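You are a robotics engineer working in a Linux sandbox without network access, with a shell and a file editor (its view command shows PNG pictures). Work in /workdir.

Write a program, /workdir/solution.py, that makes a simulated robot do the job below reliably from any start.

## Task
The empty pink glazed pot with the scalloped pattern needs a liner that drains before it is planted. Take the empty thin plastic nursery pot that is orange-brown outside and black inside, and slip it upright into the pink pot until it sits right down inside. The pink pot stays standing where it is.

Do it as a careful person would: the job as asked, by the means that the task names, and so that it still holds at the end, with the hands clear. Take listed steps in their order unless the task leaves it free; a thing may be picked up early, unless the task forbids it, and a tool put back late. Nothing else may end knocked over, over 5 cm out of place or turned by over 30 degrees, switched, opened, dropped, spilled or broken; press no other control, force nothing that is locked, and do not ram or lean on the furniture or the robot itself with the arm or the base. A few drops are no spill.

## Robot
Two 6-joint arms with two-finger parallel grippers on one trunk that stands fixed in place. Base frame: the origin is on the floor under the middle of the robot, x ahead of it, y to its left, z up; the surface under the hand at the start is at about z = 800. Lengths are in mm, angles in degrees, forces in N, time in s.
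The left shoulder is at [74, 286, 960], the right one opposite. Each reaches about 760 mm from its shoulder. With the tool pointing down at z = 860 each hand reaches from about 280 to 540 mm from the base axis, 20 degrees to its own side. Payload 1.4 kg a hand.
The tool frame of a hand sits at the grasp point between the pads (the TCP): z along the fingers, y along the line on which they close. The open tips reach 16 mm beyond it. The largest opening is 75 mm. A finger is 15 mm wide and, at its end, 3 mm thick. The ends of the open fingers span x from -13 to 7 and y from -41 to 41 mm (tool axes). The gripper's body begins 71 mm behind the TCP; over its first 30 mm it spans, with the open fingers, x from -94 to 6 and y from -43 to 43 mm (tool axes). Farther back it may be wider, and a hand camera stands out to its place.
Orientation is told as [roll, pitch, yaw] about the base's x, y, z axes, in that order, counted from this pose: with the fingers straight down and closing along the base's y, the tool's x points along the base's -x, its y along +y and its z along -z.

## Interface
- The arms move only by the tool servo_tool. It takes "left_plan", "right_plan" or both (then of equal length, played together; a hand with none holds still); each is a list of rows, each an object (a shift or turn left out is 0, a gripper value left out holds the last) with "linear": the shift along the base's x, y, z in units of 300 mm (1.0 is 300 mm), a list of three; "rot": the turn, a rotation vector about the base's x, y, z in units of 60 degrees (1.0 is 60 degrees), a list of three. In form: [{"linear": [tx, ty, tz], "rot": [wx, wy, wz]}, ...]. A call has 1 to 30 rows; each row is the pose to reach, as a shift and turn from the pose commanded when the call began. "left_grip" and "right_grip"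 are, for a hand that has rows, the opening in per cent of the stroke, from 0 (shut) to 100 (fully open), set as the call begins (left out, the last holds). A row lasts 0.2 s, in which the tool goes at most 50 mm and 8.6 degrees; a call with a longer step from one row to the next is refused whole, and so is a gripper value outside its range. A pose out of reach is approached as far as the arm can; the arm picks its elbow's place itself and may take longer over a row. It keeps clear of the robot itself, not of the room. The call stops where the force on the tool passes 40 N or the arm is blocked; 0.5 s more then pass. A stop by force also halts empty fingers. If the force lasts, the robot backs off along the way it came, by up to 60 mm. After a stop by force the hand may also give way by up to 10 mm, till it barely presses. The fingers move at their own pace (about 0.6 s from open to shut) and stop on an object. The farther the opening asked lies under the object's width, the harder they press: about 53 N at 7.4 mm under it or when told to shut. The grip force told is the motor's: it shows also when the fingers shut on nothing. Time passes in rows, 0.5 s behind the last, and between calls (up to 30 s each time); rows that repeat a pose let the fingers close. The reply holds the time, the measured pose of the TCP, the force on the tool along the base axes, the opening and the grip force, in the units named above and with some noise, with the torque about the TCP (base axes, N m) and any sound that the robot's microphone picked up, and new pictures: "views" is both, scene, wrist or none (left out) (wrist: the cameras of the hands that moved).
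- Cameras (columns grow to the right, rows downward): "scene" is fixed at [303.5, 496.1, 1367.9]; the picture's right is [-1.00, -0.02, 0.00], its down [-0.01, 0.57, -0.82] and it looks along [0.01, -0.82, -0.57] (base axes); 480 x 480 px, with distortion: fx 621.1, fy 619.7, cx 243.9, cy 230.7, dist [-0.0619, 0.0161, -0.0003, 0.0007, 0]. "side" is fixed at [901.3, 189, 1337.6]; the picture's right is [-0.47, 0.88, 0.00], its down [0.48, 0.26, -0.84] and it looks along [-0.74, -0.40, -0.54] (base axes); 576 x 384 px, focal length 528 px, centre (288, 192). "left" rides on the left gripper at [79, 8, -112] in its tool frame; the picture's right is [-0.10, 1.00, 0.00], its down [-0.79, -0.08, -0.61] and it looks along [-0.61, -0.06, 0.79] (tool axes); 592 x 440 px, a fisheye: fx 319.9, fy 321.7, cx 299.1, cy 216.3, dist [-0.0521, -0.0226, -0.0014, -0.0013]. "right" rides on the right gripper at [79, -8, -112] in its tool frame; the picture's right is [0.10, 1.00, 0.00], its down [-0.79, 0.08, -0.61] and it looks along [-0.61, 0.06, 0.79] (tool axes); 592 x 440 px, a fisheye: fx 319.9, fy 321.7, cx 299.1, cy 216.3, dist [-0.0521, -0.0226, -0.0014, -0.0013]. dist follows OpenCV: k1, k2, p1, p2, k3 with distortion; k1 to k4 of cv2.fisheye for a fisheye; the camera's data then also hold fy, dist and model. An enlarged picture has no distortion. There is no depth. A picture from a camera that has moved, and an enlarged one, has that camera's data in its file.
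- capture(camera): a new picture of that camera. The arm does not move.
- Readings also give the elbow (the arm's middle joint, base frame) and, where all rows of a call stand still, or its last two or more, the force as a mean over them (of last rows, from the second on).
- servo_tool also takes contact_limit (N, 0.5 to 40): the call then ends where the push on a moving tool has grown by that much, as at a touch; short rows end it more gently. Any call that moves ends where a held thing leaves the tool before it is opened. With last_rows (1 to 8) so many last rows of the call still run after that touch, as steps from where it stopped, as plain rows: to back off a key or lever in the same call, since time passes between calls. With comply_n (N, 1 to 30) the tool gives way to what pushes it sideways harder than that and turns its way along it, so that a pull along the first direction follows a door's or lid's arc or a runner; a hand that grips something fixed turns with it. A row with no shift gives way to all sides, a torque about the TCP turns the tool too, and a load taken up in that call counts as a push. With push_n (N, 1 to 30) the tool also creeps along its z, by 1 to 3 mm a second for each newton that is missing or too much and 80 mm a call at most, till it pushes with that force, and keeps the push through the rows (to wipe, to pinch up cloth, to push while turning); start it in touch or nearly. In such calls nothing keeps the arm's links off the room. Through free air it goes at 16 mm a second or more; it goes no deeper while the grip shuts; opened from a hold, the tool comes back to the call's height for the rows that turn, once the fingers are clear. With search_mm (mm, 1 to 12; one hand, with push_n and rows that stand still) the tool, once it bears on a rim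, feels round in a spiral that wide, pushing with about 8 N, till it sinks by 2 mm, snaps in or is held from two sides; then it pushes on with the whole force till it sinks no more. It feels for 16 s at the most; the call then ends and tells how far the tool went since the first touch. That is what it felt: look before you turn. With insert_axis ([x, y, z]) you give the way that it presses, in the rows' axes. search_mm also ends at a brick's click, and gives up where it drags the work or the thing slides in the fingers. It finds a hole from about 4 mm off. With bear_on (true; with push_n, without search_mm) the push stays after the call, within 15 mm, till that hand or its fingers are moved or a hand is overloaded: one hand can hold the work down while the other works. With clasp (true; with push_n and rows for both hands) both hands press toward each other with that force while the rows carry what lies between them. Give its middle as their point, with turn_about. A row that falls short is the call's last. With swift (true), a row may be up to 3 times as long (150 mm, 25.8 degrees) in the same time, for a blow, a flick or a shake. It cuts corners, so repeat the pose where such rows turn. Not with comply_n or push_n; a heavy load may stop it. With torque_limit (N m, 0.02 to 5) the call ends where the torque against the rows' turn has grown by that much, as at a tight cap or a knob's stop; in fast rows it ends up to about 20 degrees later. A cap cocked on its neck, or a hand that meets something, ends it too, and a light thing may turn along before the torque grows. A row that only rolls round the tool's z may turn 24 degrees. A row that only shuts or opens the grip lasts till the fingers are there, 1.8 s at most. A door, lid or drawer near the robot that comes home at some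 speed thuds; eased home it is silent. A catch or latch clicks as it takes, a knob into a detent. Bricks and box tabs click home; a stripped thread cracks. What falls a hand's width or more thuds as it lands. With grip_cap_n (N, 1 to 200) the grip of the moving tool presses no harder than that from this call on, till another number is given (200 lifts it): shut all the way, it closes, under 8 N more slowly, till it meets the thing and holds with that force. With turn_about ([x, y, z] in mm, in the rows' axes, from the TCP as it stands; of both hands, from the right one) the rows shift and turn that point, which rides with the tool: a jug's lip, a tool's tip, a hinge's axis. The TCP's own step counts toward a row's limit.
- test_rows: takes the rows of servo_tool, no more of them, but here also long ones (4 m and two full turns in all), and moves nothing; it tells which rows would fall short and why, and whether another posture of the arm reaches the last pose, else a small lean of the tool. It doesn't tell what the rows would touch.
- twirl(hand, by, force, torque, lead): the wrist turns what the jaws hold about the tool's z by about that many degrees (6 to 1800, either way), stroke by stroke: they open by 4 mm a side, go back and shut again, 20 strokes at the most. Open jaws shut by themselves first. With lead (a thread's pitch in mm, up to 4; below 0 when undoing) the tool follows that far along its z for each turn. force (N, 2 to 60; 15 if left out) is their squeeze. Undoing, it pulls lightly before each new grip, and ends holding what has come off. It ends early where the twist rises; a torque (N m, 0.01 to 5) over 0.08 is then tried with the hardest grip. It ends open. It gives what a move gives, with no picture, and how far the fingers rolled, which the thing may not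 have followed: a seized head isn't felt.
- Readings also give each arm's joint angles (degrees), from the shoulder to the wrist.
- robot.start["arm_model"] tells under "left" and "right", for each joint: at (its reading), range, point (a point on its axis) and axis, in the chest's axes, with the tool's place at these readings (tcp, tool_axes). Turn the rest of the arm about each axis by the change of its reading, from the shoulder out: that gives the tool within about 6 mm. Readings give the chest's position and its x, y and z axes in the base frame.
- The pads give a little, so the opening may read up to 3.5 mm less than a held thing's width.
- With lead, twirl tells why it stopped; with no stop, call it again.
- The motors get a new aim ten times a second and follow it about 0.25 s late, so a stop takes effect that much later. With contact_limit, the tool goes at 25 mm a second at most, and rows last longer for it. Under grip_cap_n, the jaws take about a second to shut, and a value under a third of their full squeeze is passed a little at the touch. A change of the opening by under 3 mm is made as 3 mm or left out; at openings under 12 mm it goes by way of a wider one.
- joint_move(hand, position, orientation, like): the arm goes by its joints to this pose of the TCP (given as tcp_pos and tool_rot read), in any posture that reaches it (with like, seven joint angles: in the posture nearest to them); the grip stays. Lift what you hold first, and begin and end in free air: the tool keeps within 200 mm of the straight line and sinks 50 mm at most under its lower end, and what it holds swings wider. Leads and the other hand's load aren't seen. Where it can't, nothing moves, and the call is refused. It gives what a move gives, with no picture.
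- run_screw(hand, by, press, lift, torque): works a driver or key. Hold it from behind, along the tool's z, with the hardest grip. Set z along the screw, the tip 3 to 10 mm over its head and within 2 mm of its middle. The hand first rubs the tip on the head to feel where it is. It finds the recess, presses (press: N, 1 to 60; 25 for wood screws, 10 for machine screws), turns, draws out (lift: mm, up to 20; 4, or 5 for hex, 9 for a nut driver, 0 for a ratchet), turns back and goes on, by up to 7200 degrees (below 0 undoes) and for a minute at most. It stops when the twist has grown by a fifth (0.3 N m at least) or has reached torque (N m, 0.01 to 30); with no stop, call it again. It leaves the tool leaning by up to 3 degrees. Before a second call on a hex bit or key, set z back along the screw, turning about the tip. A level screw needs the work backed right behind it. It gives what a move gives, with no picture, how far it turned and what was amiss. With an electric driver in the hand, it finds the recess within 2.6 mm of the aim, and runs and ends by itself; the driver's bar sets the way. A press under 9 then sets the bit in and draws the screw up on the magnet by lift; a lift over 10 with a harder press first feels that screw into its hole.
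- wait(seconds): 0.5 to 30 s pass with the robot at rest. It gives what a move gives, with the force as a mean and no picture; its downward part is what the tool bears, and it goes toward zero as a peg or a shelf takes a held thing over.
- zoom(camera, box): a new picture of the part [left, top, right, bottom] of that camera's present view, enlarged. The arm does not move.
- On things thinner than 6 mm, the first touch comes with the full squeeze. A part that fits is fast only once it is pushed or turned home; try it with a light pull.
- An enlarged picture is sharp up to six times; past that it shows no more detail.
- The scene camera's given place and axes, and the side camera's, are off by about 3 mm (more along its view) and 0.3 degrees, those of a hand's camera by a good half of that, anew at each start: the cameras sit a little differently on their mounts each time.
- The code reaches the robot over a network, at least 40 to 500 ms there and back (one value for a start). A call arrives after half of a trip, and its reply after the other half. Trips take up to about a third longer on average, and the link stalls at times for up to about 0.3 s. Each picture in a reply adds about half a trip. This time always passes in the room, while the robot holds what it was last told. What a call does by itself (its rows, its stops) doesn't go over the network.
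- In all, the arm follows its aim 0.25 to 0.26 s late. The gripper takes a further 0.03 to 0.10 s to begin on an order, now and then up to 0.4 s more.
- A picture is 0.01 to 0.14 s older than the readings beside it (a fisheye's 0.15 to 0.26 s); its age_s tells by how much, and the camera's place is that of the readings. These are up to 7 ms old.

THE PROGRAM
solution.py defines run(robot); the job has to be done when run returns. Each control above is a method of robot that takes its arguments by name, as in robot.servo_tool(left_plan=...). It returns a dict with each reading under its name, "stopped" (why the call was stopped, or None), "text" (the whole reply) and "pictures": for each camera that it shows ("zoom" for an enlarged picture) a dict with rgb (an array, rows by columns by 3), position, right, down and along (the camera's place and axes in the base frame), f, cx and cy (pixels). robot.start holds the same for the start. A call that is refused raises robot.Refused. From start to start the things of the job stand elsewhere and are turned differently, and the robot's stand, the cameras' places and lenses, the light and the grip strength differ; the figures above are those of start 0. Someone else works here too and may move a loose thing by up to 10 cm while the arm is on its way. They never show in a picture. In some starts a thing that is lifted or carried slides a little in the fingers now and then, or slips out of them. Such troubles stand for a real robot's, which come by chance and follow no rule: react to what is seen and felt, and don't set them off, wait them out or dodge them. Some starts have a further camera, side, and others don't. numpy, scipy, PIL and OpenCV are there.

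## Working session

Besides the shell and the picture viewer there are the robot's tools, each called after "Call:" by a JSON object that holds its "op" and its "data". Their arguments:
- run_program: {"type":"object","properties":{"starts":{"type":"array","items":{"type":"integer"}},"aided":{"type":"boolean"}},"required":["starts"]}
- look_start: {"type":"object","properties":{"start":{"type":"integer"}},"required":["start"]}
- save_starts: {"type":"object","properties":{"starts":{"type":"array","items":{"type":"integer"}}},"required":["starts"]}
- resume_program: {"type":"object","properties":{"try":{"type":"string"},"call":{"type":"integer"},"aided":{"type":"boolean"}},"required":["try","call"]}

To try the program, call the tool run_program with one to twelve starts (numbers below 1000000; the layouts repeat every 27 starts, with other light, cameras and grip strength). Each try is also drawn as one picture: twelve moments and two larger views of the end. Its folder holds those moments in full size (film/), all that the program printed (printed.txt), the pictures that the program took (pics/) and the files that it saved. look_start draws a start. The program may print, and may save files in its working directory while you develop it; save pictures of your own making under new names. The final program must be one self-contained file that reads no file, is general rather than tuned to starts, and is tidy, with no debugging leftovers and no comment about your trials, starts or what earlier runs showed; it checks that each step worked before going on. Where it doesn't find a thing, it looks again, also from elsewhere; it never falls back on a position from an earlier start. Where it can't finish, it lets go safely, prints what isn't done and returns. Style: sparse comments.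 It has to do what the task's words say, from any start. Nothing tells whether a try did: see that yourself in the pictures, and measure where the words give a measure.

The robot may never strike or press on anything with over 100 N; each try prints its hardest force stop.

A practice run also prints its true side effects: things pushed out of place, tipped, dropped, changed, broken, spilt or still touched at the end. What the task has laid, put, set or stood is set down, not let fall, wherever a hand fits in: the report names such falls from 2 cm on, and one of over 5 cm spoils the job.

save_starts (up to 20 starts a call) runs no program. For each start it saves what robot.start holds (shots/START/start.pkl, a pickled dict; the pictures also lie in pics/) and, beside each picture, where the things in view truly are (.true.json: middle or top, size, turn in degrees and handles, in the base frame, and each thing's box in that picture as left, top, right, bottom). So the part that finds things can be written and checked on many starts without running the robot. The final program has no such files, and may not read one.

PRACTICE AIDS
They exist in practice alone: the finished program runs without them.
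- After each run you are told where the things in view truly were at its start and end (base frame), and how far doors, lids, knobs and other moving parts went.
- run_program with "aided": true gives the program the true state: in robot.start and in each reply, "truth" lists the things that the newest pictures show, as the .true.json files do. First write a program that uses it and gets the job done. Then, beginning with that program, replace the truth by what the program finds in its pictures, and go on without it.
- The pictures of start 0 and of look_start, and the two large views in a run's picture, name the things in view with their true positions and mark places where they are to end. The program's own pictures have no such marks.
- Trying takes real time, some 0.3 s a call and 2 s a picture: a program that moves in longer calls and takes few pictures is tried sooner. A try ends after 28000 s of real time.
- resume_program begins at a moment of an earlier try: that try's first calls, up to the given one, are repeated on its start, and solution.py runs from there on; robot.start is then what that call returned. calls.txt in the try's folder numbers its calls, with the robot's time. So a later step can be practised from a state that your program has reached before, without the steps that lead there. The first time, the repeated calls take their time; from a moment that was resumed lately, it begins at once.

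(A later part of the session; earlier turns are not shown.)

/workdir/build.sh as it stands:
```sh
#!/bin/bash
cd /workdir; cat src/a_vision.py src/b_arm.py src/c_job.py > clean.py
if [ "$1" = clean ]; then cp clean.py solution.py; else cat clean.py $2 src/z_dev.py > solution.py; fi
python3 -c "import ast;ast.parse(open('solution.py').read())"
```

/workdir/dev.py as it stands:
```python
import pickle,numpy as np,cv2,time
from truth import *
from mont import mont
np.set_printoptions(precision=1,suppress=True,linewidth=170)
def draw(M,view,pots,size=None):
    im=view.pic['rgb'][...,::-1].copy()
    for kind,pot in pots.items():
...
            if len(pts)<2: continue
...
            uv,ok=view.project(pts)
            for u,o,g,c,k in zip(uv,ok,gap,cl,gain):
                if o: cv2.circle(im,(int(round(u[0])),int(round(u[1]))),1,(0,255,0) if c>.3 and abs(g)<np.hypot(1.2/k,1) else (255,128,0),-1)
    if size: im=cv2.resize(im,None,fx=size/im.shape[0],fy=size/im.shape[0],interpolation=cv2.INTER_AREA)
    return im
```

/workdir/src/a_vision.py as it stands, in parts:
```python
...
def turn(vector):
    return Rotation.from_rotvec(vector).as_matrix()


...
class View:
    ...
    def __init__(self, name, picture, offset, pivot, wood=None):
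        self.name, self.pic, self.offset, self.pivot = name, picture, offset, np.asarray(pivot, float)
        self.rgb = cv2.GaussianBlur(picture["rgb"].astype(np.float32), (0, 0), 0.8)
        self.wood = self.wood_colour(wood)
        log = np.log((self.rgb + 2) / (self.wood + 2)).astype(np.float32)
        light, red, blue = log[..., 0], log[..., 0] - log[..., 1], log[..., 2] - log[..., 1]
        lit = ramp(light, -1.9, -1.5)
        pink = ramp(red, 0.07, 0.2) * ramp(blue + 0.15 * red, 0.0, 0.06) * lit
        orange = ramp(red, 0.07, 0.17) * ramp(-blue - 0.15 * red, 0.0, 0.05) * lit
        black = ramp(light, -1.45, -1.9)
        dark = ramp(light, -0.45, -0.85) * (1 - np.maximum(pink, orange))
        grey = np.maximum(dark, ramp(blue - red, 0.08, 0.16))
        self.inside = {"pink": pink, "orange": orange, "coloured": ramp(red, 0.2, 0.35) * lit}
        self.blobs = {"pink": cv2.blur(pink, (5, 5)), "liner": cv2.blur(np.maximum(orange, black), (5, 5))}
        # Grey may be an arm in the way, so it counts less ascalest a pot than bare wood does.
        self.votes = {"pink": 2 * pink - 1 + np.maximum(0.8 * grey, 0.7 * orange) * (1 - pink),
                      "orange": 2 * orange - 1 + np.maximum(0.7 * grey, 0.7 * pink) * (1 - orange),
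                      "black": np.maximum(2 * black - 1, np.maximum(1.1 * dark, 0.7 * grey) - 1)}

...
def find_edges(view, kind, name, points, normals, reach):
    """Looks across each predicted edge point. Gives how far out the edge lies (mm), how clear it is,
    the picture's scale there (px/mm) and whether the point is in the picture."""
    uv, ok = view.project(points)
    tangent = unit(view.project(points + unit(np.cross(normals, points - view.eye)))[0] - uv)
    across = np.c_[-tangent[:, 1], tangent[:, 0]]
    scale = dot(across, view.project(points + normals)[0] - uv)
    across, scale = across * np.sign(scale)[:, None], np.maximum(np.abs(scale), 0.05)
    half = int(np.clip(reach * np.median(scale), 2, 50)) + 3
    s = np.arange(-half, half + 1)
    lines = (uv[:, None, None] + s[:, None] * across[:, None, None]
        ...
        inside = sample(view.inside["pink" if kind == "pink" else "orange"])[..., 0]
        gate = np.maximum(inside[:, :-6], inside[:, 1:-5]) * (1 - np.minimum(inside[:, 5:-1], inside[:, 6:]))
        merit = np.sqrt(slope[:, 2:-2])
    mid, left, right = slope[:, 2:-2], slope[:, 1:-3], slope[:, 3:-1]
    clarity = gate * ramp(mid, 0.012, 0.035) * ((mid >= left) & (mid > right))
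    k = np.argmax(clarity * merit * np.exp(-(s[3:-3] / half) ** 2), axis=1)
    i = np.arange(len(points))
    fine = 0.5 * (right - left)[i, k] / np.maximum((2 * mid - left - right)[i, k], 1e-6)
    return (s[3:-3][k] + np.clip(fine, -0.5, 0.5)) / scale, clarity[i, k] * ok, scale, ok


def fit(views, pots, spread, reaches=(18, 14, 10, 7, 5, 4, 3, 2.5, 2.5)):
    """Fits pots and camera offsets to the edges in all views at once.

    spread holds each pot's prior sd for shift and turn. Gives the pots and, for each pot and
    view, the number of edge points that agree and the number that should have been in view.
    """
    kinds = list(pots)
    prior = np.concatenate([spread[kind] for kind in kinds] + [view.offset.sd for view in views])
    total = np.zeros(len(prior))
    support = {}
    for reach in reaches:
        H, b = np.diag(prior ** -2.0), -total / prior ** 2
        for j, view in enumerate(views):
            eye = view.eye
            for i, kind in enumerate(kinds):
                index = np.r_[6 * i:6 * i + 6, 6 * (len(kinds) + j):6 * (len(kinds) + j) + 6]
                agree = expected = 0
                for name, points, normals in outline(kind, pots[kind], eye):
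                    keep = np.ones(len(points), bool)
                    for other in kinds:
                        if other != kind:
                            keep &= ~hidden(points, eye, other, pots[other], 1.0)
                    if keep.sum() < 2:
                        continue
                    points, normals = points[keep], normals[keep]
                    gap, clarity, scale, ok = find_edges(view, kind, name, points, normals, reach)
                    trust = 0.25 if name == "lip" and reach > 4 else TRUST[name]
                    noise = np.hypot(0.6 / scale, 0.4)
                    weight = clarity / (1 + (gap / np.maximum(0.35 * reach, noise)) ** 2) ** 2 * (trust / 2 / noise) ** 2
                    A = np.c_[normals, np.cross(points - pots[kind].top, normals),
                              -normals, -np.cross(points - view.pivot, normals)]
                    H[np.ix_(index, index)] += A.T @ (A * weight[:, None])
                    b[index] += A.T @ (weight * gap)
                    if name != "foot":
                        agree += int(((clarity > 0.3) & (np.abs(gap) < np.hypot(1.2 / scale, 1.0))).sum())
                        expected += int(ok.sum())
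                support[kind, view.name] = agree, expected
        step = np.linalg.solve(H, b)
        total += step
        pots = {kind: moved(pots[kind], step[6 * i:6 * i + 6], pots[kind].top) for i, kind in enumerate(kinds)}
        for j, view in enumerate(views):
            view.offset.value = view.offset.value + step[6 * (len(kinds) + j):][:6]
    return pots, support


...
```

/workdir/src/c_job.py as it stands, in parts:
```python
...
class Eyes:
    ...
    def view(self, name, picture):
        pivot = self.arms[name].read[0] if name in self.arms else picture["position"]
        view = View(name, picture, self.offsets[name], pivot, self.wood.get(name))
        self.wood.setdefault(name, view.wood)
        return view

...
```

```bash
cd /workdir && cat src/c_job.py; cat src/z_dev.py; cat t4.py
```

```text
# ---------------------------------------------------------------- the job

PINCH_DEPTH = 17.0
OPENING = 38.0
CARRY_HEIGHT = 30.0
CROSS_HEIGHT = 18.0
LINER_HEIGHT = SHAPES["liner"].height


class Eyes:
    """Keeps track of both pots with every camera there is."""

    def __init__(self, robot, arms):
        self.robot, self.arms = robot, arms
        self.offsets = {name: arms[name].offset if name in arms else Offset(3, 0.3) for name in robot.start["pictures"]}
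        self.wood, self.whole, self.pots, self.seen = {}, {}, {}, {}
        self.way = "stands"

    def view(self, name, picture):
        pivot = self.arms[name].read[0] if name in self.arms else picture["position"]
        view = View(name, picture, self.offsets[name], pivot, self.wood.get(name))
        self.wood.setdefault(name, view.wood)
        return view

    def moves(self, name):
        return self.arms[name].moves if name in self.arms else 0

    def whole_view(self, name, picture=None):
        view = self.view(name, picture or self.robot.capture(camera=name)["pictures"][name])
        self.whole[name] = view, self.moves(name)
        return view

    def close_view(self, name):
        """The part of the picture round both pots, enlarged, where the camera has stayed in place."""
        view, moves = self.whole[name]
        if moves == self.moves(name) and not view.offset.rough:
            ends = np.array([pot.top - pot.axis * d for pot in self.pots.values() for d in (0, 110)])
            uv, ok = view.project((ends[:, None] + 85 * np.r_[np.eye(3), -np.eye(3)]).reshape(-1, 3))
            size = np.array(view.rgb.shape[1::-1])
            low, high = np.clip(uv.min(0), 0, size).astype(int), np.clip(uv.max(0), 0, size).astype(int)
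            if ok.any() and (high - low).min() > 40 and ((high - low) < 0.85 * size).all():
                reply = self.robot.zoom(camera=name, box=[*low.tolist(), *high.tolist()])
                return self.view(name, reply["pictures"]["zoom"])
        return self.whole_view(name)

    def likeness(self, view, kind, pot=None):
        pot = pot or self.pots[kind]
        return likeness(view, kind, pot.top[None], pot.axis, self.pots)[0]

    def follow(self, views, kind, freedom, pivot):
        """Moves a pot to where its colours are, if they show plainly."""
        start = self.pots[kind]
        step = climb(lambda steps: sum(coverage(view, kind, *moved(start, steps, pivot), self.pots) for view in views), freedom)
        pot = moved(start, step, pivot)
        if max(self.likeness(view, kind, pot) for view in views) > 0.35:
            self.pots[kind] = pot

    def aim(self, view, kinds):
        """Sets a rough camera offset by the colours of pots that are known."""
        step = climb(lambda steps: sum(coverage(view, kind, *moved(self.pots[kind], steps, view.pivot), self.pots)
                                       for kind in kinds), view.offset.sd, rounds=10, count=240)
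        if max(self.likeness(view, kind, moved(self.pots[kind], step, view.pivot)) for kind in kinds) > 0.4:
            view.offset.value = view.offset.value - step
            return True
        return False

    def measure(self, views):
        """Fits the edges. A pot that too few of them bear out counts as unseen, and is left out of the fit."""
        values = [view.offset.value for view in views]
        kinds, self.seen = list(self.pots), {}
        while kinds:
            spread = {kind: 2 * FREEDOM[self.way if kind == "liner" else "stands"] for kind in kinds}
            pots, support = fit(views, {kind: self.pots[kind] for kind in kinds}, spread)
            seen = {kind: [view.name for view in views if support[kind, view.name] >= ENOUGH_EDGES[kind]
                           and self.likeness(view, kind, pots[kind]) > (0.25 if kind == "liner" else 0.0)] for kind in kinds}
            if all(seen.values()):
                self.pots.update(pots)
                self.seen = seen
                break
            kinds = [kind for kind in kinds if seen[kind]]
            for view, value in zip(views, values):
                view.offset.value = value
        for view, value in zip(views, values):
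            if any(view.name in names for names in self.seen.values()):
                view.offset.confirm()
            else:
                view.offset.value = value
        return self.seen

    def survey(self, pictures=None):
        """Searches the whole bench for both pots."""
        views = [self.whole_view(name, pictures and pictures[name]) for name in self.offsets]
        sure = [view for view in views if not view.offset.rough]
        self.pots = {}
        for group in [sure] + [[view] for view in views if view.offset.rough]:
            pot = search(group, "pink", {})[2]
            if pot and max(self.likeness(view, "pink", pot) for view in group) > 0.55:
                self.pots["pink"] = pot
                break
        else:
            return False
        aimed = [view for view in views if view not in sure and self.aim(view, ["pink"])]
        for group in (sure, sure + aimed, *([view] for view in views)):
            _, way, pot = search(group, "liner", self.pots)
            if pot and max(self.likeness(view, "liner", pot) for view in group) > 0.45:
                self.way, self.pots["liner"] = way, pot
                if len(self.measure(sure + [view for view in aimed if self.aim(view, self.pots)])) == 2:
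                    return True
                del self.pots["liner"]
        return False

    def look(self, holder=None, names=None):
        """Follows both pots from where they were; holder is the arm that has the liner. Tells which were seen."""
        views = [self.close_view(name) for name in names or self.offsets]
        sure = [view for view in views if not view.offset.rough]
        if holder:
            self.follow([view for view in views if view.name == holder.name], "liner", FREEDOM["free"], holder.pose[0])
        elif sure:
            self.follow(sure, "liner", FREEDOM[self.way], self.pots["liner"].top)
        if sure:
            self.follow(sure, "pink", FREEDOM["stands"], self.pots["pink"].top)
        return self.measure([view for view in views if view in sure or holder and view.name == holder.name
                             or self.aim(view, self.pots)])


ENOUGH_EDGES = {"liner": 45, "pink": 22}


class Job:
    def __init__(self, robot):
        self.robot = robot
        self.arms = {name: Arm(robot, name) for name in HANDS}
        self.eyes = Eyes(robot, self.arms)
        self.arm = None
        self.held = None

    @property
    def liner(self):
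        return self.eyes.pots["liner"]

    @property
    def pink(self):
        return self.eyes.pots["pink"]

    def do(self):
        if not self.eyes.survey(self.robot.start["pictures"]):
            self.find_pots()
        for _ in range(8):
            try:
                if self.is_seated():
                    return
                self.pick_up()
                if self.can_insert(self.arm, self.held):
                    self.insert()
                else:
                    self.stand_near_pink()
            except Upset as upset:
                print("Looking again:", upset)
                if self.held:
                    self.set_down()
            self.withdraw()
            self.find_pots()
        if not self.is_seated():
            raise Stuck("the nursery pot doesn't sit down in the pink pot")

    def is_seated(self):
        off = self.liner.top - self.pink.top * FLAT - (BENCH + PINK_FLOOR + LINER_HEIGHT) * UP
        return np.linalg.norm(off[:2]) < 12 and abs(off[2]) < 6 and angle(self.liner.axis, UP) < 7

    # Looking about

    def go_to_lookout(self, arm, variant=0):
        """Takes a hand out of the way, to where its camera overlooks the work."""
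        side = np.sign(arm.base[1])
        x, y, z = [(330, 470, 1040), (420, 430, 1060), (300, 330, 1060)][variant]
        p = np.array([x, side * y, z])
        ys = [pot.top[1] * side for pot in self.eyes.pots.values()]
        if variant == 0 and ys:
            p[1] = side * np.clip(max(ys) + 300, 430, 560)
        toward = np.array([450, side * -20, 0]) - p
        heading, lean = np.meshgrid(np.arctan2(toward[1], toward[0]) + np.radians(np.arange(-40, 41, 5)),
                                    np.radians(np.arange(25, 55, 5)))
        heading, lean = heading.ravel(), lean.ravel()
        Rs = about(UP, heading) @ about([0, -1, 0], lean) @ DOWN
        cost = np.abs(heading - heading.mean()) + np.abs(lean - 0.7) + np.maximum(10 - arm.margin(p, Rs), 0)
        if np.linalg.norm(arm.pose[0] - p) > 25:
            arm.go(p, Rs[cost.argmin()], speed=220, opening=STROKE)

    def find_pots(self):
        if len(self.eyes.pots) == 2 and self.eyes.way == "free" and len(self.eyes.look()) == 2 and self.is_seated():
            return
        if self.eyes.survey():
            return
        for variant in range(3):
            for arm in self.arms.values():
                self.go_to_lookout(arm, variant)
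            if self.eyes.survey():
                return
        raise Stuck("the pink pot can't be found" if "pink" not in self.eyes.pots else "the nursery pot can't be found")

    # Planning

    def best_pose(self, arm, held, point, depth, tilts=(0,), need=3):
        """The tool pose that brings the point of the liner's axis at this depth below its rim to point.

        The liner is upright or, where reach calls for it, leans toward the arm. Gives (cost, p, R).
        """
        best = (np.inf, None, None)
        for tilt in np.radians(tilts):
            axis = np.cos(tilt) * UP - np.sin(tilt) * unit((point - arm.base) * FLAT)
            ps, Rs = tool_poses(held, point + axis * depth + 37 * np.sin(tilt) * UP * (depth == LINER_HEIGHT), axis)
            margin, room = arm.margin(ps, Rs), clearance(ps, Rs, HAND, {"pink": self.pink})
            roll = np.degrees(posture(arm.base, ps, Rs)[0][:, 3])
            cost = np.maximum(11 - margin, 0) + 0.3 * np.maximum(15 - room, 0) + 0.001 * roll ** 2 + 25 * tilt
            cost[(margin < need) | (room < 3)] = np.inf
            if cost.min() < best[0]:
                best = cost.min(), ps[cost.argmin()], Rs[cost.argmin()]
        return best

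    def insertion_cost(self, arm, held, need=3):
        over = self.best_pose(arm, held, self.pink.top + CROSS_HEIGHT * UP, LINER_HEIGHT, (0, 7, 14), need)
        down = self.best_pose(arm, held, self.pink.top + 30 * UP, 0, need=need)
        return over[0] + down[0]

    def can_insert(self, arm, held):
        return np.isfinite(self.insertion_cost(arm, held, need=1))

    def spot_near_pink(self, arm, held):
        """The best place to stand the liner on the way to the pink pot, as (cost, place)."""
        best = (np.inf, None)
        for x in (390, 430, 470):
            for y in self.pink.top[1] + np.array([-260, -220, -180, 180, 220]):
                place = np.array([x, y, BENCH])
                cost = (self.best_pose(arm, held, place + CARRY_HEIGHT * UP, LINER_HEIGHT)[0]
                        + 0.01 * np.linalg.norm((place - self.liner.top) * FLAT) + 0.06 * abs(y - 40))
                if cost < best[0]:
                    best = cost, place
        return best

    def approach_way(self, R):
        return unit(self.liner.axis - 0.6 * R[..., 2])

    def choose_pinch(self):
        """The arm, the liner's pose in its hand and the tool's orientation for the easiest pinch of the rim."""
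        best = (np.inf,)
        for arm in self.arms.values():
            for side in (-1, 1):
                for lean in range(0, 61, 5):
                    held = rim_pinch(side, lean, PINCH_DEPTH)
                    ps, Rs = tool_poses(held, *self.liner)
                    back = ps + 60 * self.approach_way(Rs)
                    margin = np.min([arm.margin(p, Rs) for p in (ps, back, ps + CARRY_HEIGHT * UP)], axis=0)
                    room = np.min([clearance(p, Rs, np.r_[HAND, FINGERS], {"pink": self.pink}) for p in (ps, back)], axis=0)
                    roll = np.degrees(posture(arm.base, ps, Rs)[0][:, 3])
                    cost = np.maximum(12 - margin, 0) + 0.3 * np.maximum(25 - room, 0) + 0.001 * roll ** 2
                    cost += 0.1 * abs(lean - 30) + 0.8 * max(lean - 42, 0) + 2 * (self.arm not in (None, arm))
                    cost[(margin < 3) | (room < 2)] = np.inf
                    if cost.min() < best[0]:
                        onward = self.insertion_cost(arm, held, need=6)
                        if not np.isfinite(onward):
                            onward = 40 + self.spot_near_pink(arm, held)[0]
                        if cost.min() + onward < best[0]:
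                            best = cost.min() + onward, arm, held, Rs[cost.argmin()]
        if not np.isfinite(best[0]):
            raise Stuck("neither hand can reach the nursery pot's rim")
        return best[1:]

    # Picking up

    def pick_up(self):
        arm, held, R = self.choose_pinch()
        self.arm = arm
        self.go_to_lookout(self.arms[HANDS[1 - HANDS.index(arm.name)]])

        def pinch_pose():
            Q = align(R @ held.axis, self.liner.axis) @ R
            return self.liner.top - Q @ held.top, Q

        p, Q = pinch_pose()
        self.travel(p + 70 * self.approach_way(Q), Q)
        self.check_liner_stays(40)
        for height, within, names in ((PINCH_DEPTH + 12, 4, None), (0, 2, [arm.name])):
            for _ in range(3):
                p, Q = pinch_pose()
                arm.go(p + height * self.liner.axis, Q, speed=80, within=within)
                self.check_liner_stays(15, names)
                if np.linalg.norm(pinch_pose()[0] + height * self.liner.axis - arm.pose[0]) < within + 2:
                    break
            else:
                raise Upset("the fingers didn't get to the rim")
        arm.grip(0)
        self.held, self.eyes.way = held, "free"
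        self.check_hold([arm.name])
        p, Q = arm.pose
        arm.go(p + CARRY_HEIGHT * UP, Q, speed=80)
        self.check_hold()

    def travel(self, p, R):
        """Brings the empty hand to a pose, above the pots on the way."""
        arm = self.arm
        start = arm.pose
        ps, Rs = arm.path(start, (p, R), np.linspace(0, 1, 15))
        if clearance(ps, Rs, np.r_[HAND, FINGERS], self.eyes.pots).min() < 25 or min(p[2], start[0][2]) < 950:
            height = max(980, self.liner.top[2] + 50)
            for q, Q in (start, (p, R)):
                if q[2] < height:
                    arm.go(q * FLAT + height * UP, Q, opening=OPENING)
        arm.go(p, R, opening=OPENING)

    def check_liner_stays(self, allowed, names=None):
        before = self.liner
        seen = self.eyes.look(names=names)
        if self.arm.name not in seen.get("liner", ()):
            raise Upset("the hand's camera doesn't show the nursery pot where it was")
        if np.linalg.norm(self.liner.top - before.top) > allowed or angle(self.liner.axis, before.axis) > allowed:
            raise Upset("the nursery pot has moved")

    def check_hold(self, names=None):
        """Measures how the liner sits in the fingers now; tells whether the pink pot was seen too."""
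        arm = self.arm
        self.eyes.pots["liner"] = carried(self.held, *arm.pose)
        for _ in range(2):
            seen = self.eyes.look(arm, names) if arm.width > 2.5 else {}
            if "liner" in seen:
                p, R = arm.pose
                held = Pot(R.T @ (self.liner.top - p), R.T @ self.liner.axis)
                if gap_to_pot(TIP, "liner", held) < 3:
                    self.held = held
                    return "pink" in seen
            arm.play([arm.command[0]], [arm.command[1]])
            names = None
        if arm.width <= 2.5:
            self.held = None
            raise Upset("the nursery pot isn't in the fingers")
        raise Upset("the nursery pot doesn't show between the fingers")

    # Carrying and putting down

    def carry(self, point, depth=LINER_HEIGHT, tilts=(0,), speed=120, within=None):
        _, p, R = self.best_pose(self.arm, self.held, point, depth, tilts, need=0)
        if p is None:
            raise Upset("the arm doesn't reach with this hold")
        self.arm.go(p, R, speed, within)

    def foot(self):
        return self.liner.top - LINER_HEIGHT * self.liner.axis

    def check_pink(self, pink_seen):
        """Makes sure of the pink pot; tells whether it was found far from its last place."""
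        if pink_seen:
            return False
        for variant in range(3):
            if variant:
                self.go_to_lookout(self.arms[HANDS[1 - HANDS.index(self.arm.name)]], variant)
            views = [self.eyes.whole_view(name) for name in self.eyes.offsets]
            pot = search([view for view in views if not view.offset.rough], "pink", {})[2]
            before = self.pink
            self.eyes.pots["pink"] = pot or before
            if self.check_hold():
                return True
            self.eyes.pots["pink"] = before
        raise Upset("the pink pot is out of sight")

    def insert(self):
        self.check_pink("pink" in self.eyes.seen)
        rim = self.pink.top[2]
        away = (self.foot() - self.pink.top) * FLAT
        distance = np.linalg.norm(away)
        if distance > 170:
            self.carry(self.pink.top * FLAT + unit(away) * 150 + (BENCH + CARRY_HEIGHT) * UP, tilts=(0, 7, 14))
            self.check_pink(self.check_hold())
        self.carry(self.foot() * FLAT + (rim + CROSS_HEIGHT + 6) * UP, tilts=(0, 7, 14, 21))
        self.check_pink(self.check_hold())

        # Each stage: how deep the foot is in the pink pot, the leans allowed and the error allowed.
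        for sunk, tilts, allowed in ((-CROSS_HEIGHT, (0, 7, 14), 6), (30, (0, 5, 10), 5), (75, (0, 3), 4)):
            for _ in range(5):
                depth = LINER_HEIGHT - max(sunk, 0) / 2
                self.carry(self.pink.top - (sunk if sunk < 0 else sunk / 2) * UP, depth, tilts, 100 if sunk < 0 else 60, 3)
                self.check_pink(self.check_hold())
                off = self.liner.top - depth * self.liner.axis - self.pink.top
                if np.linalg.norm(off[:2]) < allowed and angle(self.liner.axis, UP) < max(tilts) + 4:
                    break
            else:
                raise Upset("the nursery pot doesn't line up with the pink pot")
        self.lower_and_release(self.pink.top * FLAT + (BENCH + PINK_FLOOR) * UP, rim + 1.5)

    def room_below(self, floor, lowest_tip):
        """How far the liner can sink till its foot is on the floor or a fingertip is at its lowest."""
        p, R = self.arm.pose
        tips = p + (TIP + np.outer([-1, 1], [0, self.arm.width / 2 + 2, 0])) @ R.T
        return min(self.foot()[2] - 37 * np.linalg.norm(self.liner.axis[:2]) - floor, tips[:, 2].min() - lowest_tip)

    def lower_and_release(self, place, lowest_tip):
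        for _ in range(4):
            room = self.room_below(place[2], lowest_tip)
            if room < 2.5:
                break
            self.carry(place * FLAT + (self.foot()[2] - room) * UP, speed=40, within=1.5)
            self.check_hold()
        else:
            if self.room_below(place[2], lowest_tip) > 8:
                raise Upset("the nursery pot doesn't go down")
        self.arm.grip(28)
        self.held = None
        self.eyes.pots["liner"] = Pot(self.foot() * FLAT + (place[2] + LINER_HEIGHT) * UP, UP)

    def stand_near_pink(self):
        cost, place = self.spot_near_pink(self.arm, self.held)
        if place is None:
            raise Upset("there is no place in reach to stand the nursery pot")
        self.carry(place + CARRY_HEIGHT * UP)
        self.check_hold()
        self.lower_and_release(place, BENCH)

    def set_down(self):
        """Lets go of the liner with as little fall as may be."""
        arm = self.arm
        p, R = arm.pose
        arm.grip(28)
        self.held = None

    def withdraw(self):
        if self.arm:
            p, R = self.arm.pose
            if self.arm.width < 20:
                self.arm.grip(28)
            way = self.liner.axis if self.liner.axis[2] > 0.7 else unit(UP - R[:, 2])
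            for step in (45 * way, 45 * way - 50 * R[:, 2]):
                if self.arm.margin(p + step, R) > 0:
                    self.arm.go(p + step, R, speed=100)


def run(robot):
    job = Job(robot)
    try:
        job.do()
        print("Done: the nursery pot sits in the pink pot.")
    except Stuck as stuck:
        print("Not done:", stuck)


import pickle as _pk, time as _tm
np.set_printoptions(precision=1, suppress=True, linewidth=200)
_LOG = open("dev.txt", "w"); _REC = []; _T = {}; _NOW = [0]
def _p(*a): print(*a, file=_LOG, flush=True)
class _Robot:
    def __init__(s, r): s.r = r; s.start = r.start; s.Refused = r.Refused; s.n = 0; s.take(r.start)
    def take(s, x):
        _T.update({t["name"]: t for t in x.get("truth") or []})
        if "time" in x: _NOW[0] = x["time"]
    def __getattr__(s, k):
        def f(**a):
            x = getattr(s.r, k)(**a); s.n += 1; s.take(x)
            if k == "servo_tool":
                h = "left" if "left_plan" in a else "right"
                extra = [l for l in x["text"].split("\n") if not l.startswith(("left_", "right_", "time", "chest"))]
                _p("     #%d %s n%d" % (s.n, h[0], len(a[h + "_plan"])), x[h + "_tcp_pos"], "F", x[h + "_ft_force"], "w", x[h + "_width"], x[h + "_gripper_force"], extra or "")
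            return x
        return f
_measure = Eyes.measure
def _m(self, views):
    import sys
    pre = dict(self.pots); preoff = [(v.offset.value.copy(), v.offset.sd.copy()) for v in views]
    r = _measure(self, views)
    f = sys._getframe(1); st = []
    while f and len(st) < 4: st.append(f.f_code.co_name); f = f.f_back
    msg = "%5.1f %s %s seen %s" % (_NOW[0], "<".join(st[1:3]), self.way, {k: "".join(n[:2] for n in v) for k, v in r.items()})
    if len(self.pots) == 2:
        L, P = self.pots["liner"], self.pots["pink"]; mid = L.top - 59.5 * L.axis
        msg += " L %s t%.0f P %s" % (mid, angle(L.axis, UP), P.top[:2])
        if "brown nursery pot" in _T and "glazed pot" in _T:
            a, b = _T["brown nursery pot"], _T["glazed pot"]
            msg += " | true %s t%d %s e %s" % (a["centre"], a["tilt"], b["centre"][:2], mid - P.top * FLAT - (np.array(a["centre"]) - np.array(b["centre"]) * FLAT))
    _p(msg)
    _REC.append(dict(msg=msg, pre=pre, preoff=preoff, way=self.way, pots=dict(self.pots), views=[(v.name, v.pic, v.offset.value.copy(), v.pivot, v.wood) for v in views]))
    return r
Eyes.measure = _m
_ch = Job.check_hold
def _c(self, names=None):
    r = _ch(self, names); h = self.held
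    _p("        held depth %.1f axis %s E %s" % ((h.top - TIP) @ h.axis, h.axis * 57.3, self.arm.offset.value * [1, 1, 1, 57.3, 57.3, 57.3]))
    return r
Job.check_hold = _c
_cp = Job.choose_pinch
def _c2(self):
    a, h, R = _cp(self); _p("PINCH", a.name, "lean %.0f" % np.degrees(np.arctan2(-h.axis[0], -h.axis[2])), "side", np.sign(-h.top[1]), np.degrees(posture(a.base, self.liner.top - R @ h.top, R)[0])); return a, h, R
Job.choose_pinch = _c2
_run = run
def run(robot):
    try: _run(_Robot(robot))
    finally:
        _p("cpu", _tm.process_time())
        for r in _REC:
            for k in ("pre", "pots"): r[k] = {a: tuple(b) for a, b in r[k].items()}
        _pk.dump(_REC, open("rec.pkl", "wb"))
from dev import *
from clean import *
import sys
class R: pass
for i in map(int,sys.argv[1:]):
    r=R();r.start=start(i);T={t['name']:t for t in things(i)}
    j=Job(r);t0=time.time();ok=j.eyes.survey(r.start['pictures']);t1=time.time()
    a,h,Q=j.choose_pinch()
    print(i,ok,j.eyes.way,j.liner.top[:2]-T['brown nursery pot']['centre'][:2],j.pink.top[:2]-T['glazed pot']['centre'][:2],{k:''.join(n[:2] for n in v) for k,v in j.eyes.seen.items()},'%.1f %.1f'%(t1-t0,time.time()-t1),a.name,"lean %.0f" % np.degrees(np.arctan2(-h.axis[0], -h.axis[2])),np.sign(-h.top[1]),'%.0f'%j.insertion_cost(a,h),j.arms['left'].offset.value*[1,1,1,57,57,57])
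```

```bash
cd /workdir && python3 - <<'E'
s=open('src/a_vision.py').read()
s=s.replace('''    spread holds each pot's prior sd for shift and turn. Gives the pots and, for each pot and
    view, the number of edge points that agree and the number that should have been in view.''','''    spread holds each pot's prior sd for shift and turn. Gives the pots and, for each pot and
    view, the number of edge points that agree.''')
s=s.replace("agree = expected = 0","agree = 0").replace("                        expected += int(ok.sum())\n","").replace("= agree, expected","= agree")
s=s.replace("counts less ascalest a pot","counts less against a pot")
s=s.replace("gap, clarity, scale, ok = find_edges","gap, clarity, scale = find_edges").replace("clarity[i, k] * ok, scale, ok","clarity[i, k] * ok, scale")
s=s.replace('''Gives how far out the edge lies (mm), how clear it is,
    the picture's scale there (px/mm) and whether the point is in the picture."""''','''Gives how far out the edge lies (mm), how clear it is
    and the picture's scale there (px/mm)."""''')
open('src/a_vision.py','w').write(s)
E
./build.sh; nproc; cat dev.py truth.py; time python3 t4.py $(seq 0 26)
```

```text
2
import pickle,numpy as np,cv2,time
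from truth import *
from mont import mont
np.set_printoptions(precision=1,suppress=True,linewidth=170)
def draw(M,view,pots,size=None):
    im=view.pic['rgb'][...,::-1].copy()
    for kind,pot in pots.items():
        for colour,pts,nr in M['outline'](kind,pot,view.eye):
            if len(pts)<2: continue
            gap,cl,gain,ok=M['find_edges'](view,kind,colour,pts,nr,3)
            uv,ok=view.project(pts)
            for u,o,g,c,k in zip(uv,ok,gap,cl,gain):
                if o: cv2.circle(im,(int(round(u[0])),int(round(u[1]))),1,(0,255,0) if c>.3 and abs(g)<np.hypot(1.2/k,1) else (255,128,0),-1)
    if size: im=cv2.resize(im,None,fx=size/im.shape[0],fy=size/im.shape[0],interpolation=cv2.INTER_AREA)
    return im
import json,glob,pickle
def things(i):
    T={}
    for f in sorted(glob.glob(f'shots/{i}/pics/*.true.json')):
        for t in json.load(open(f))['things']:
            T[(t['name'],tuple(t.get('centre',())))]=t
    return list(T.values())
def start(i): return pickle.load(open(f'shots/{i}/start.pkl','rb'))
0 True stands [-3.2 -5.2] [-3.1 -4.2] {'pink': 'scsirile', 'liner': 'scsiri'} 1.4 0.1 right lean 30 1.0 0 [ 1.3 -9.9  0.4 -0.6 -1.7 -1.9]
1 True stands [-5.  -0.2] [-5.3 -1.1] {'pink': 'scsile', 'liner': 'scsile'} 1.1 0.1 left lean 30 1.0 0 [-1.3  6.9  0.2  2.2  2.1 -0.5]
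2 True stands [-1.1  1.4] [0.4 0.7] {'pink': 'scsirile', 'liner': 'scsirile'} 1.3 0.1 left lean 30 1.0 0 [4.5 6.2 2.7 2.1 2.4 2.1]
3 True stands [-3.6  2.8] [-1.7  1.8] {'pink': 'scsirile', 'liner': 'scsirile'} 1.2 0.1 left lean 30 1.0 0 [ 4.9 -3.7  4.1  1.5 -1.9 -2.1]
4 True stands [1.8 2. ] [3.3 4.1] {'pink': 'scsi', 'liner': 'scsirile'} 1.3 0.1 left lean 30 1.0 0 [7.9 8.  3.8 2.4 1.9 0.5]
5 True stands [0.3 0.9] [2.4 0.5] {'pink': 'scsirile', 'liner': 'scsirile'} 1.2 0.1 left lean 30 -1.0 0 [ 6.3  9.5  9.4  4.   3.3 -1.7]
6 True stands [0.6 4.7] [0.6 3. ] {'pink': 'scsirile', 'liner': 'scsirile'} 1.3 0.1 left lean 35 1.0 0 [ 5.9  4.2  6.2 -1.  -0.3  0.7]
7 True stands [-2.2 -0.4] [ 0.4 -0.2] {'pink': 'scsirile', 'liner': 'scsirile'} 1.3 0.1 left lean 30 -1.0 0 [ 1.1  8.7  7.2 -0.4  0.5 -3.3]
8 True stands [-3.  -3.2] [-0.4 -2.1] {'pink': 'scsile', 'liner': 'scsirile'} 1.2 0.1 left lean 30 1.0 0 [ 0.9 -1.2  6.1 -1.6 -0.3 -0.6]
9 True stands [ 0.8 -8. ] [ 1.9 -6.7] {'pink': 'scsirile', 'liner': 'scsiri'} 1.2 0.1 left lean 30 1.0 0 [3.2 2.4 5.1 0.7 2.1 0.1]
10 True stands [-1.9  2.8] [-0.1  5. ] {'pink': 'scsile', 'liner': 'scsile'} 1.0 0.1 left lean 30 1.0 0 [ 2.5  8.3  6.5 -0.8  0.5  0. ]
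11 True stands [1.8 0. ] [3.5 0.1] {'pink': 'scsirile', 'liner': 'scsirile'} 1.4 0.1 right lean 40 1.0 1 [ 6.9  7.   1.4  0.6 -1.4 -0.1]
12 True stands [1.8 1.8] [2.5 2.1] {'pink': 'scsirile', 'liner': 'scsirile'} 1.4 0.1 left lean 30 -1.0 0 [13.3 17.   3.3  4.1  3.7 -1.7]
13 True stands [-1.8  4.6] [-0.2  4.6] {'pink': 'scsirile', 'liner': 'scsirile'} 1.5 0.1 left lean 30 -1.0 0 [ 8.2 12.1  5.   1.7 -0.4 -0.3]
14 True stands [-3.3  0.2] [-2.  -1.4] {'pink': 'scsile', 'liner': 'scsiri'} 1.5 0.1 left lean 30 -1.0 0 [ 4.2  0.6  1.3 -0.4  0.3 -4.4]
15 True stands [2.  2.1] [1.2 1.9] {'pink': 'scsile', 'liner': 'scsirile'} 1.4 0.1 left lean 30 1.0 0 [5.  9.2 6.5 0.1 1.6 3.3]
16 True stands [0. 3.] [-0.3  3. ] {'pink': 'scsirile', 'liner': 'scsirile'} 1.2 0.1 left lean 30 1.0 0 [ 3.9  4.  -0.5  1.2 -0.7 -2.1]
17 True stands [-2.8 -1.5] [-1.4 -2.2] {'pink': 'scsirile', 'liner': 'scsirile'} 1.4 0.1 right lean 30 -1.0 0 [ 7.  -2.4  2.3  2.1 -1.7 -6.1]
18 True stands [2. 8.] [2.9 6.5] {'pink': 'scsile', 'liner': 'scsile'} 1.2 0.1 left lean 30 -1.0 0 [10.8  8.8  9.2  0.7  0.5  0.7]
19 True stands [-2.1  3. ] [-1.5  3.9] {'pink': 'scsile', 'liner': 'scsile'} 1.2 0.1 left lean 30 -1.0 0 [ 2.8  5.9  4.6 -0.3 -2.2 -2. ]
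20 True stands [-3.   4.2] [-0.8  5.7] {'pink': 'scsi', 'liner': 'scsile'} 1.0 0.1 left lean 30 1.0 0 [-2.2 -0.5  8.1  0.1 -2.7 -1.5]
21 True stands [-0.8 -1.7] [ 0.4 -1.4] {'pink': 'scsirile', 'liner': 'scsile'} 1.4 0.1 right lean 35 1.0 0 [ 4.5 -0.2 -1.4 -0.2 -1.1  1.9]
22 True stands [-1.3 -1.9] [ 1.7 -2.3] {'pink': 'scsiri', 'liner': 'scsiri'} 1.1 0.1 left lean 30 -1.0 0 [0. 0. 0. 0. 0. 0.]
23 True stands [-3.4  3.4] [-3.8  3.7] {'pink': 'scsile', 'liner': 'scsile'} 1.5 0.1 left lean 30 -1.0 0 [ 0.6  7.8 -0.  -0.1  2.3  0.8]
24 True stands [0.2 1.8] [1.3 1.9] {'pink': 'scsirile', 'liner': 'scsiri'} 1.3 0.1 right lean 30 1.0 0 [ 8.1  9.1  4.7  1.3  3.2 -2.2]
25 True stands [-0.  -3.5] [-0.  -2.6] {'pink': 'scsirile', 'liner': 'scsirile'} 1.6 0.1 left lean 30 1.0 0 [-0.7 -1.6  0.9 -0.8 -0.8 -0.7]
26 True stands [-3.9  3.6] [-3.1  4.4] {'pink': 'scsile', 'liner': 'scsiri'} 1.5 0.1 left lean 35 1.0 0 [12.2 -1.4  1.5  1.8  3.3  0.6]
real	0m37.664s
user	0m52.612s
sys	0m2.336s
```

Call:
{"op": "run_program", "data": {"starts": [0,1,2], "aided": true}}

```text
start 0: the program ran to its end; ended at 49 s after 61 calls; force stops 0; side effects: none; picture: runs/005_start0/film.png
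truly, at the start (base frame, mm): brown nursery pot middle [463.0, -166.0, 859.0], turned -34.0 degrees; glazed pot middle [420.0, 2.0, 858.0], turned 76.0 degrees; shrivelled leaf middle [593.0, -182.0, 803.0], turned -55.0 degrees; tool drawer middle [466.0, 50.0, 705.0], slid to 0.0 (shut 0.0, open 320.0); cream glazed pot middle [625.0, -335.0, 858.0], turned -90.0 degrees; cocoon plant leaf middle [578.0, -28.0, 805.0], turned 40.0 degrees; cocoon plant leaf middle [622.0, -103.0, 805.0], turned -140.0 degrees; cloth drawer middle [467.0, -483.0, 705.0], slid to 0.0 (shut 0.0, open 320.0); cocoon plant leaf middle [633.0, 41.0, 805.0], turned -70.0 degrees; pebble cup middle [625.0, -495.0, 838.0], turned -90.0 degrees
truly, at the end (base frame, mm): brown nursery pot middle [419.0, 3.0, 867.0], turned -8.0 degrees; glazed pot middle [420.0, 2.0, 858.0], turned 76.0 degrees; cocoon plant leaf middle [578.0, -28.0, 805.0], turned 40.0 degrees; tool drawer middle [466.0, 50.0, 705.0], slid to 0.0 (shut 0.0, open 320.0); cocoon plant leaf middle [633.0, 41.0, 805.0], turned -70.0 degrees; cocoon plant leaf middle [622.0, -103.0, 805.0], turned -140.0 degrees; shrivelled leaf middle [593.0, -182.0, 803.0], turned -55.0 degrees; lid middle [650.0, 605.0, 894.0], turned -90.0 degrees; label drawer middle [467.0, 588.0, 705.0], slid to 0.0 (shut 0.0, open 320.0); sprung prong of the tweezer spoon middle [615.0, 261.0, 805.0], turned to -0.0 degrees (shut 0.0, open 15.0); fertiliser jar middle [650.0, 605.0, 849.0], turned -90.0 degrees; tweezer spoon middle [631.0, 285.0, 805.0], turned 70.0 degrees; fertiliser saucer middle [675.0, 440.0, 809.0], turned -90.0 degrees
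truly, parts that move: tool drawer slides from 0 (shut) to 320 (open) mm: 0 at the start, 0 to 0 on the way, 0 at the end; cloth drawer slides from 0 (shut) to 320 (open) mm: 0 at the start, 0 to 0 on the way, 0 at the end; label drawer slides from 0 (shut) to 320 (open) mm: 0 at the start, 0 to 0 on the way, 0 at the end; sprung prong of the tweezer spoon turns from 0 (shut) to 15 (open) degrees: -0 at the start, -0 to -0 on the way, -0 at the end; kitchen scale tare button slides from 0 (shut) to 2 (open) mm: -0 at the start, -0 to -0 on the way, -0 at the end
Done: the nursery pot sits in the pink pot.

start 1: the program ran to its end; ended at 53 s after 64 calls; force stops 0; side effects: none; picture: runs/005_start1/film.png
truly, at the start (base frame, mm): brown nursery pot middle [408.0, -42.0, 859.0], turned 91.0 degrees; pink pot top [488.0, 163.0, 808.0], turned -82.0 degrees; glazed pot middle [488.0, 163.0, 858.0], turned -82.0 degrees; tool drawer middle [416.0, 100.0, 705.0], slid to 0.0 (shut 0.0, open 320.0); cocoon plant leaf middle [528.0, 22.0, 805.0], turned 40.0 degrees; cocoon plant leaf middle [583.0, 91.0, 805.0], turned -70.0 degrees; shrivelled leaf middle [543.0, -132.0, 803.0], turned -55.0 degrees; sprung prong of the tweezer spoon middle [565.0, 311.0, 805.0], turned to -0.0 degrees (shut 0.0, open 15.0); cocoon plant leaf middle [572.0, -53.0, 805.0], turned -140.0 degrees; cream glazed pot middle [575.0, -285.0, 858.0], turned -90.0 degrees; tweezer spoon middle [581.0, 335.0, 805.0], turned 70.0 degrees
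truly, at the end (base frame, mm): brown nursery pot middle [487.0, 166.0, 867.0], turned 120.0 degrees; glazed pot middle [488.0, 163.0, 858.0], turned -82.0 degrees; sprung prong of the tweezer spoon middle [565.0, 311.0, 805.0], turned to -0.0 degrees (shut 0.0, open 15.0); tweezer spoon middle [581.0, 335.0, 805.0], turned 70.0 degrees; cocoon plant leaf middle [583.0, 91.0, 805.0], turned -70.0 degrees; cocoon plant leaf middle [528.0, 22.0, 805.0], turned 40.0 degrees; pebble cup middle [575.0, -445.0, 838.0], turned -90.0 degrees; tool drawer middle [416.0, 100.0, 705.0], slid to 0.0 (shut 0.0, open 320.0); cream glazed pot middle [575.0, -285.0, 858.0], turned -90.0 degrees; cloth drawer middle [417.0, -433.0, 705.0], slid to 0.0 (shut 0.0, open 320.0); cocoon plant leaf middle [572.0, -53.0, 805.0], turned -140.0 degrees; fertiliser saucer middle [625.0, 490.0, 809.0], turned -90.0 degrees; pot saucer middle [575.0, -660.0, 810.0], turned -90.0 degrees; shrivelled leaf middle [543.0, -132.0, 803.0], turned -55.0 degrees; oval glass dish middle [828.0, 99.0, 826.0], turned -110.0 degrees; moisture meter middle [675.0, -618.0, 813.0], turned -90.0 degrees
truly, parts that move: tool drawer slides from 0 (shut) to 320 (open) mm: 0 at the start, 0 to 0 on the way, 0 at the end; sprung prong of the tweezer spoon turns from 0 (shut) to 15 (open) degrees: -0 at the start, -0 to -0 on the way, -0 at the end; cloth drawer slides from 0 (shut) to 320 (open) mm: 0 at the start, 0 to 0 on the way, 0 at the end
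Done: the nursery pot sits in the pink pot.

start 2: the program ran to its end; ended at 60 s after 70 calls; force stops 0; side effects: none; picture: runs/005_start2/film.png
truly, at the start (base frame, mm): brown nursery pot middle [379.0, -129.0, 859.0], turned -129.0 degrees; glazed pot middle [424.0, 52.0, 858.0], turned 93.0 degrees; tool drawer middle [466.0, 50.0, 705.0], slid to 0.0 (shut 0.0, open 320.0); shrivelled leaf middle [593.0, -182.0, 803.0], turned -55.0 degrees; cocoon plant leaf middle [578.0, -28.0, 805.0], turned 40.0 degrees; cocoon plant leaf middle [622.0, -103.0, 805.0], turned -140.0 degrees; cream glazed pot middle [625.0, -335.0, 858.0], turned -90.0 degrees; cocoon plant leaf middle [633.0, 41.0, 805.0], turned -70.0 degrees
truly, at the end (base frame, mm): brown nursery pot middle [426.0, 53.0, 867.0], turned -109.0 degrees; glazed pot middle [424.0, 52.0, 858.0], turned 93.0 degrees; cocoon plant leaf middle [578.0, -28.0, 805.0], turned 40.0 degrees; cocoon plant leaf middle [633.0, 41.0, 805.0], turned -70.0 degrees; tool drawer middle [466.0, 50.0, 705.0], slid to 0.0 (shut 0.0, open 320.0); sprung prong of the tweezer spoon middle [615.0, 261.0, 805.0], turned to -0.0 degrees (shut 0.0, open 15.0); tweezer spoon middle [631.0, 285.0, 805.0], turned 70.0 degrees; cloth drawer middle [467.0, -483.0, 705.0], slid to 0.0 (shut 0.0, open 320.0); cocoon plant leaf middle [622.0, -103.0, 805.0], turned -140.0 degrees; cream glazed pot middle [625.0, -335.0, 858.0], turned -90.0 degrees; pebble cup middle [625.0, -495.0, 838.0], turned -90.0 degrees; shrivelled leaf middle [593.0, -182.0, 803.0], turned -55.0 degrees
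truly, parts that move: tool drawer slides from 0 (shut) to 320 (open) mm: 0 at the start, 0 to 0 on the way, 0 at the end; cloth drawer slides from 0 (shut) to 320 (open) mm: 0 at the start, 0 to 0 on the way, 0 at the end; sprung prong of the tweezer spoon turns from 0 (shut) to 15 (open) degrees: -0 at the start, -0 to -0 on the way, -0 at the end
Done: the nursery pot sits in the pink pot.
```

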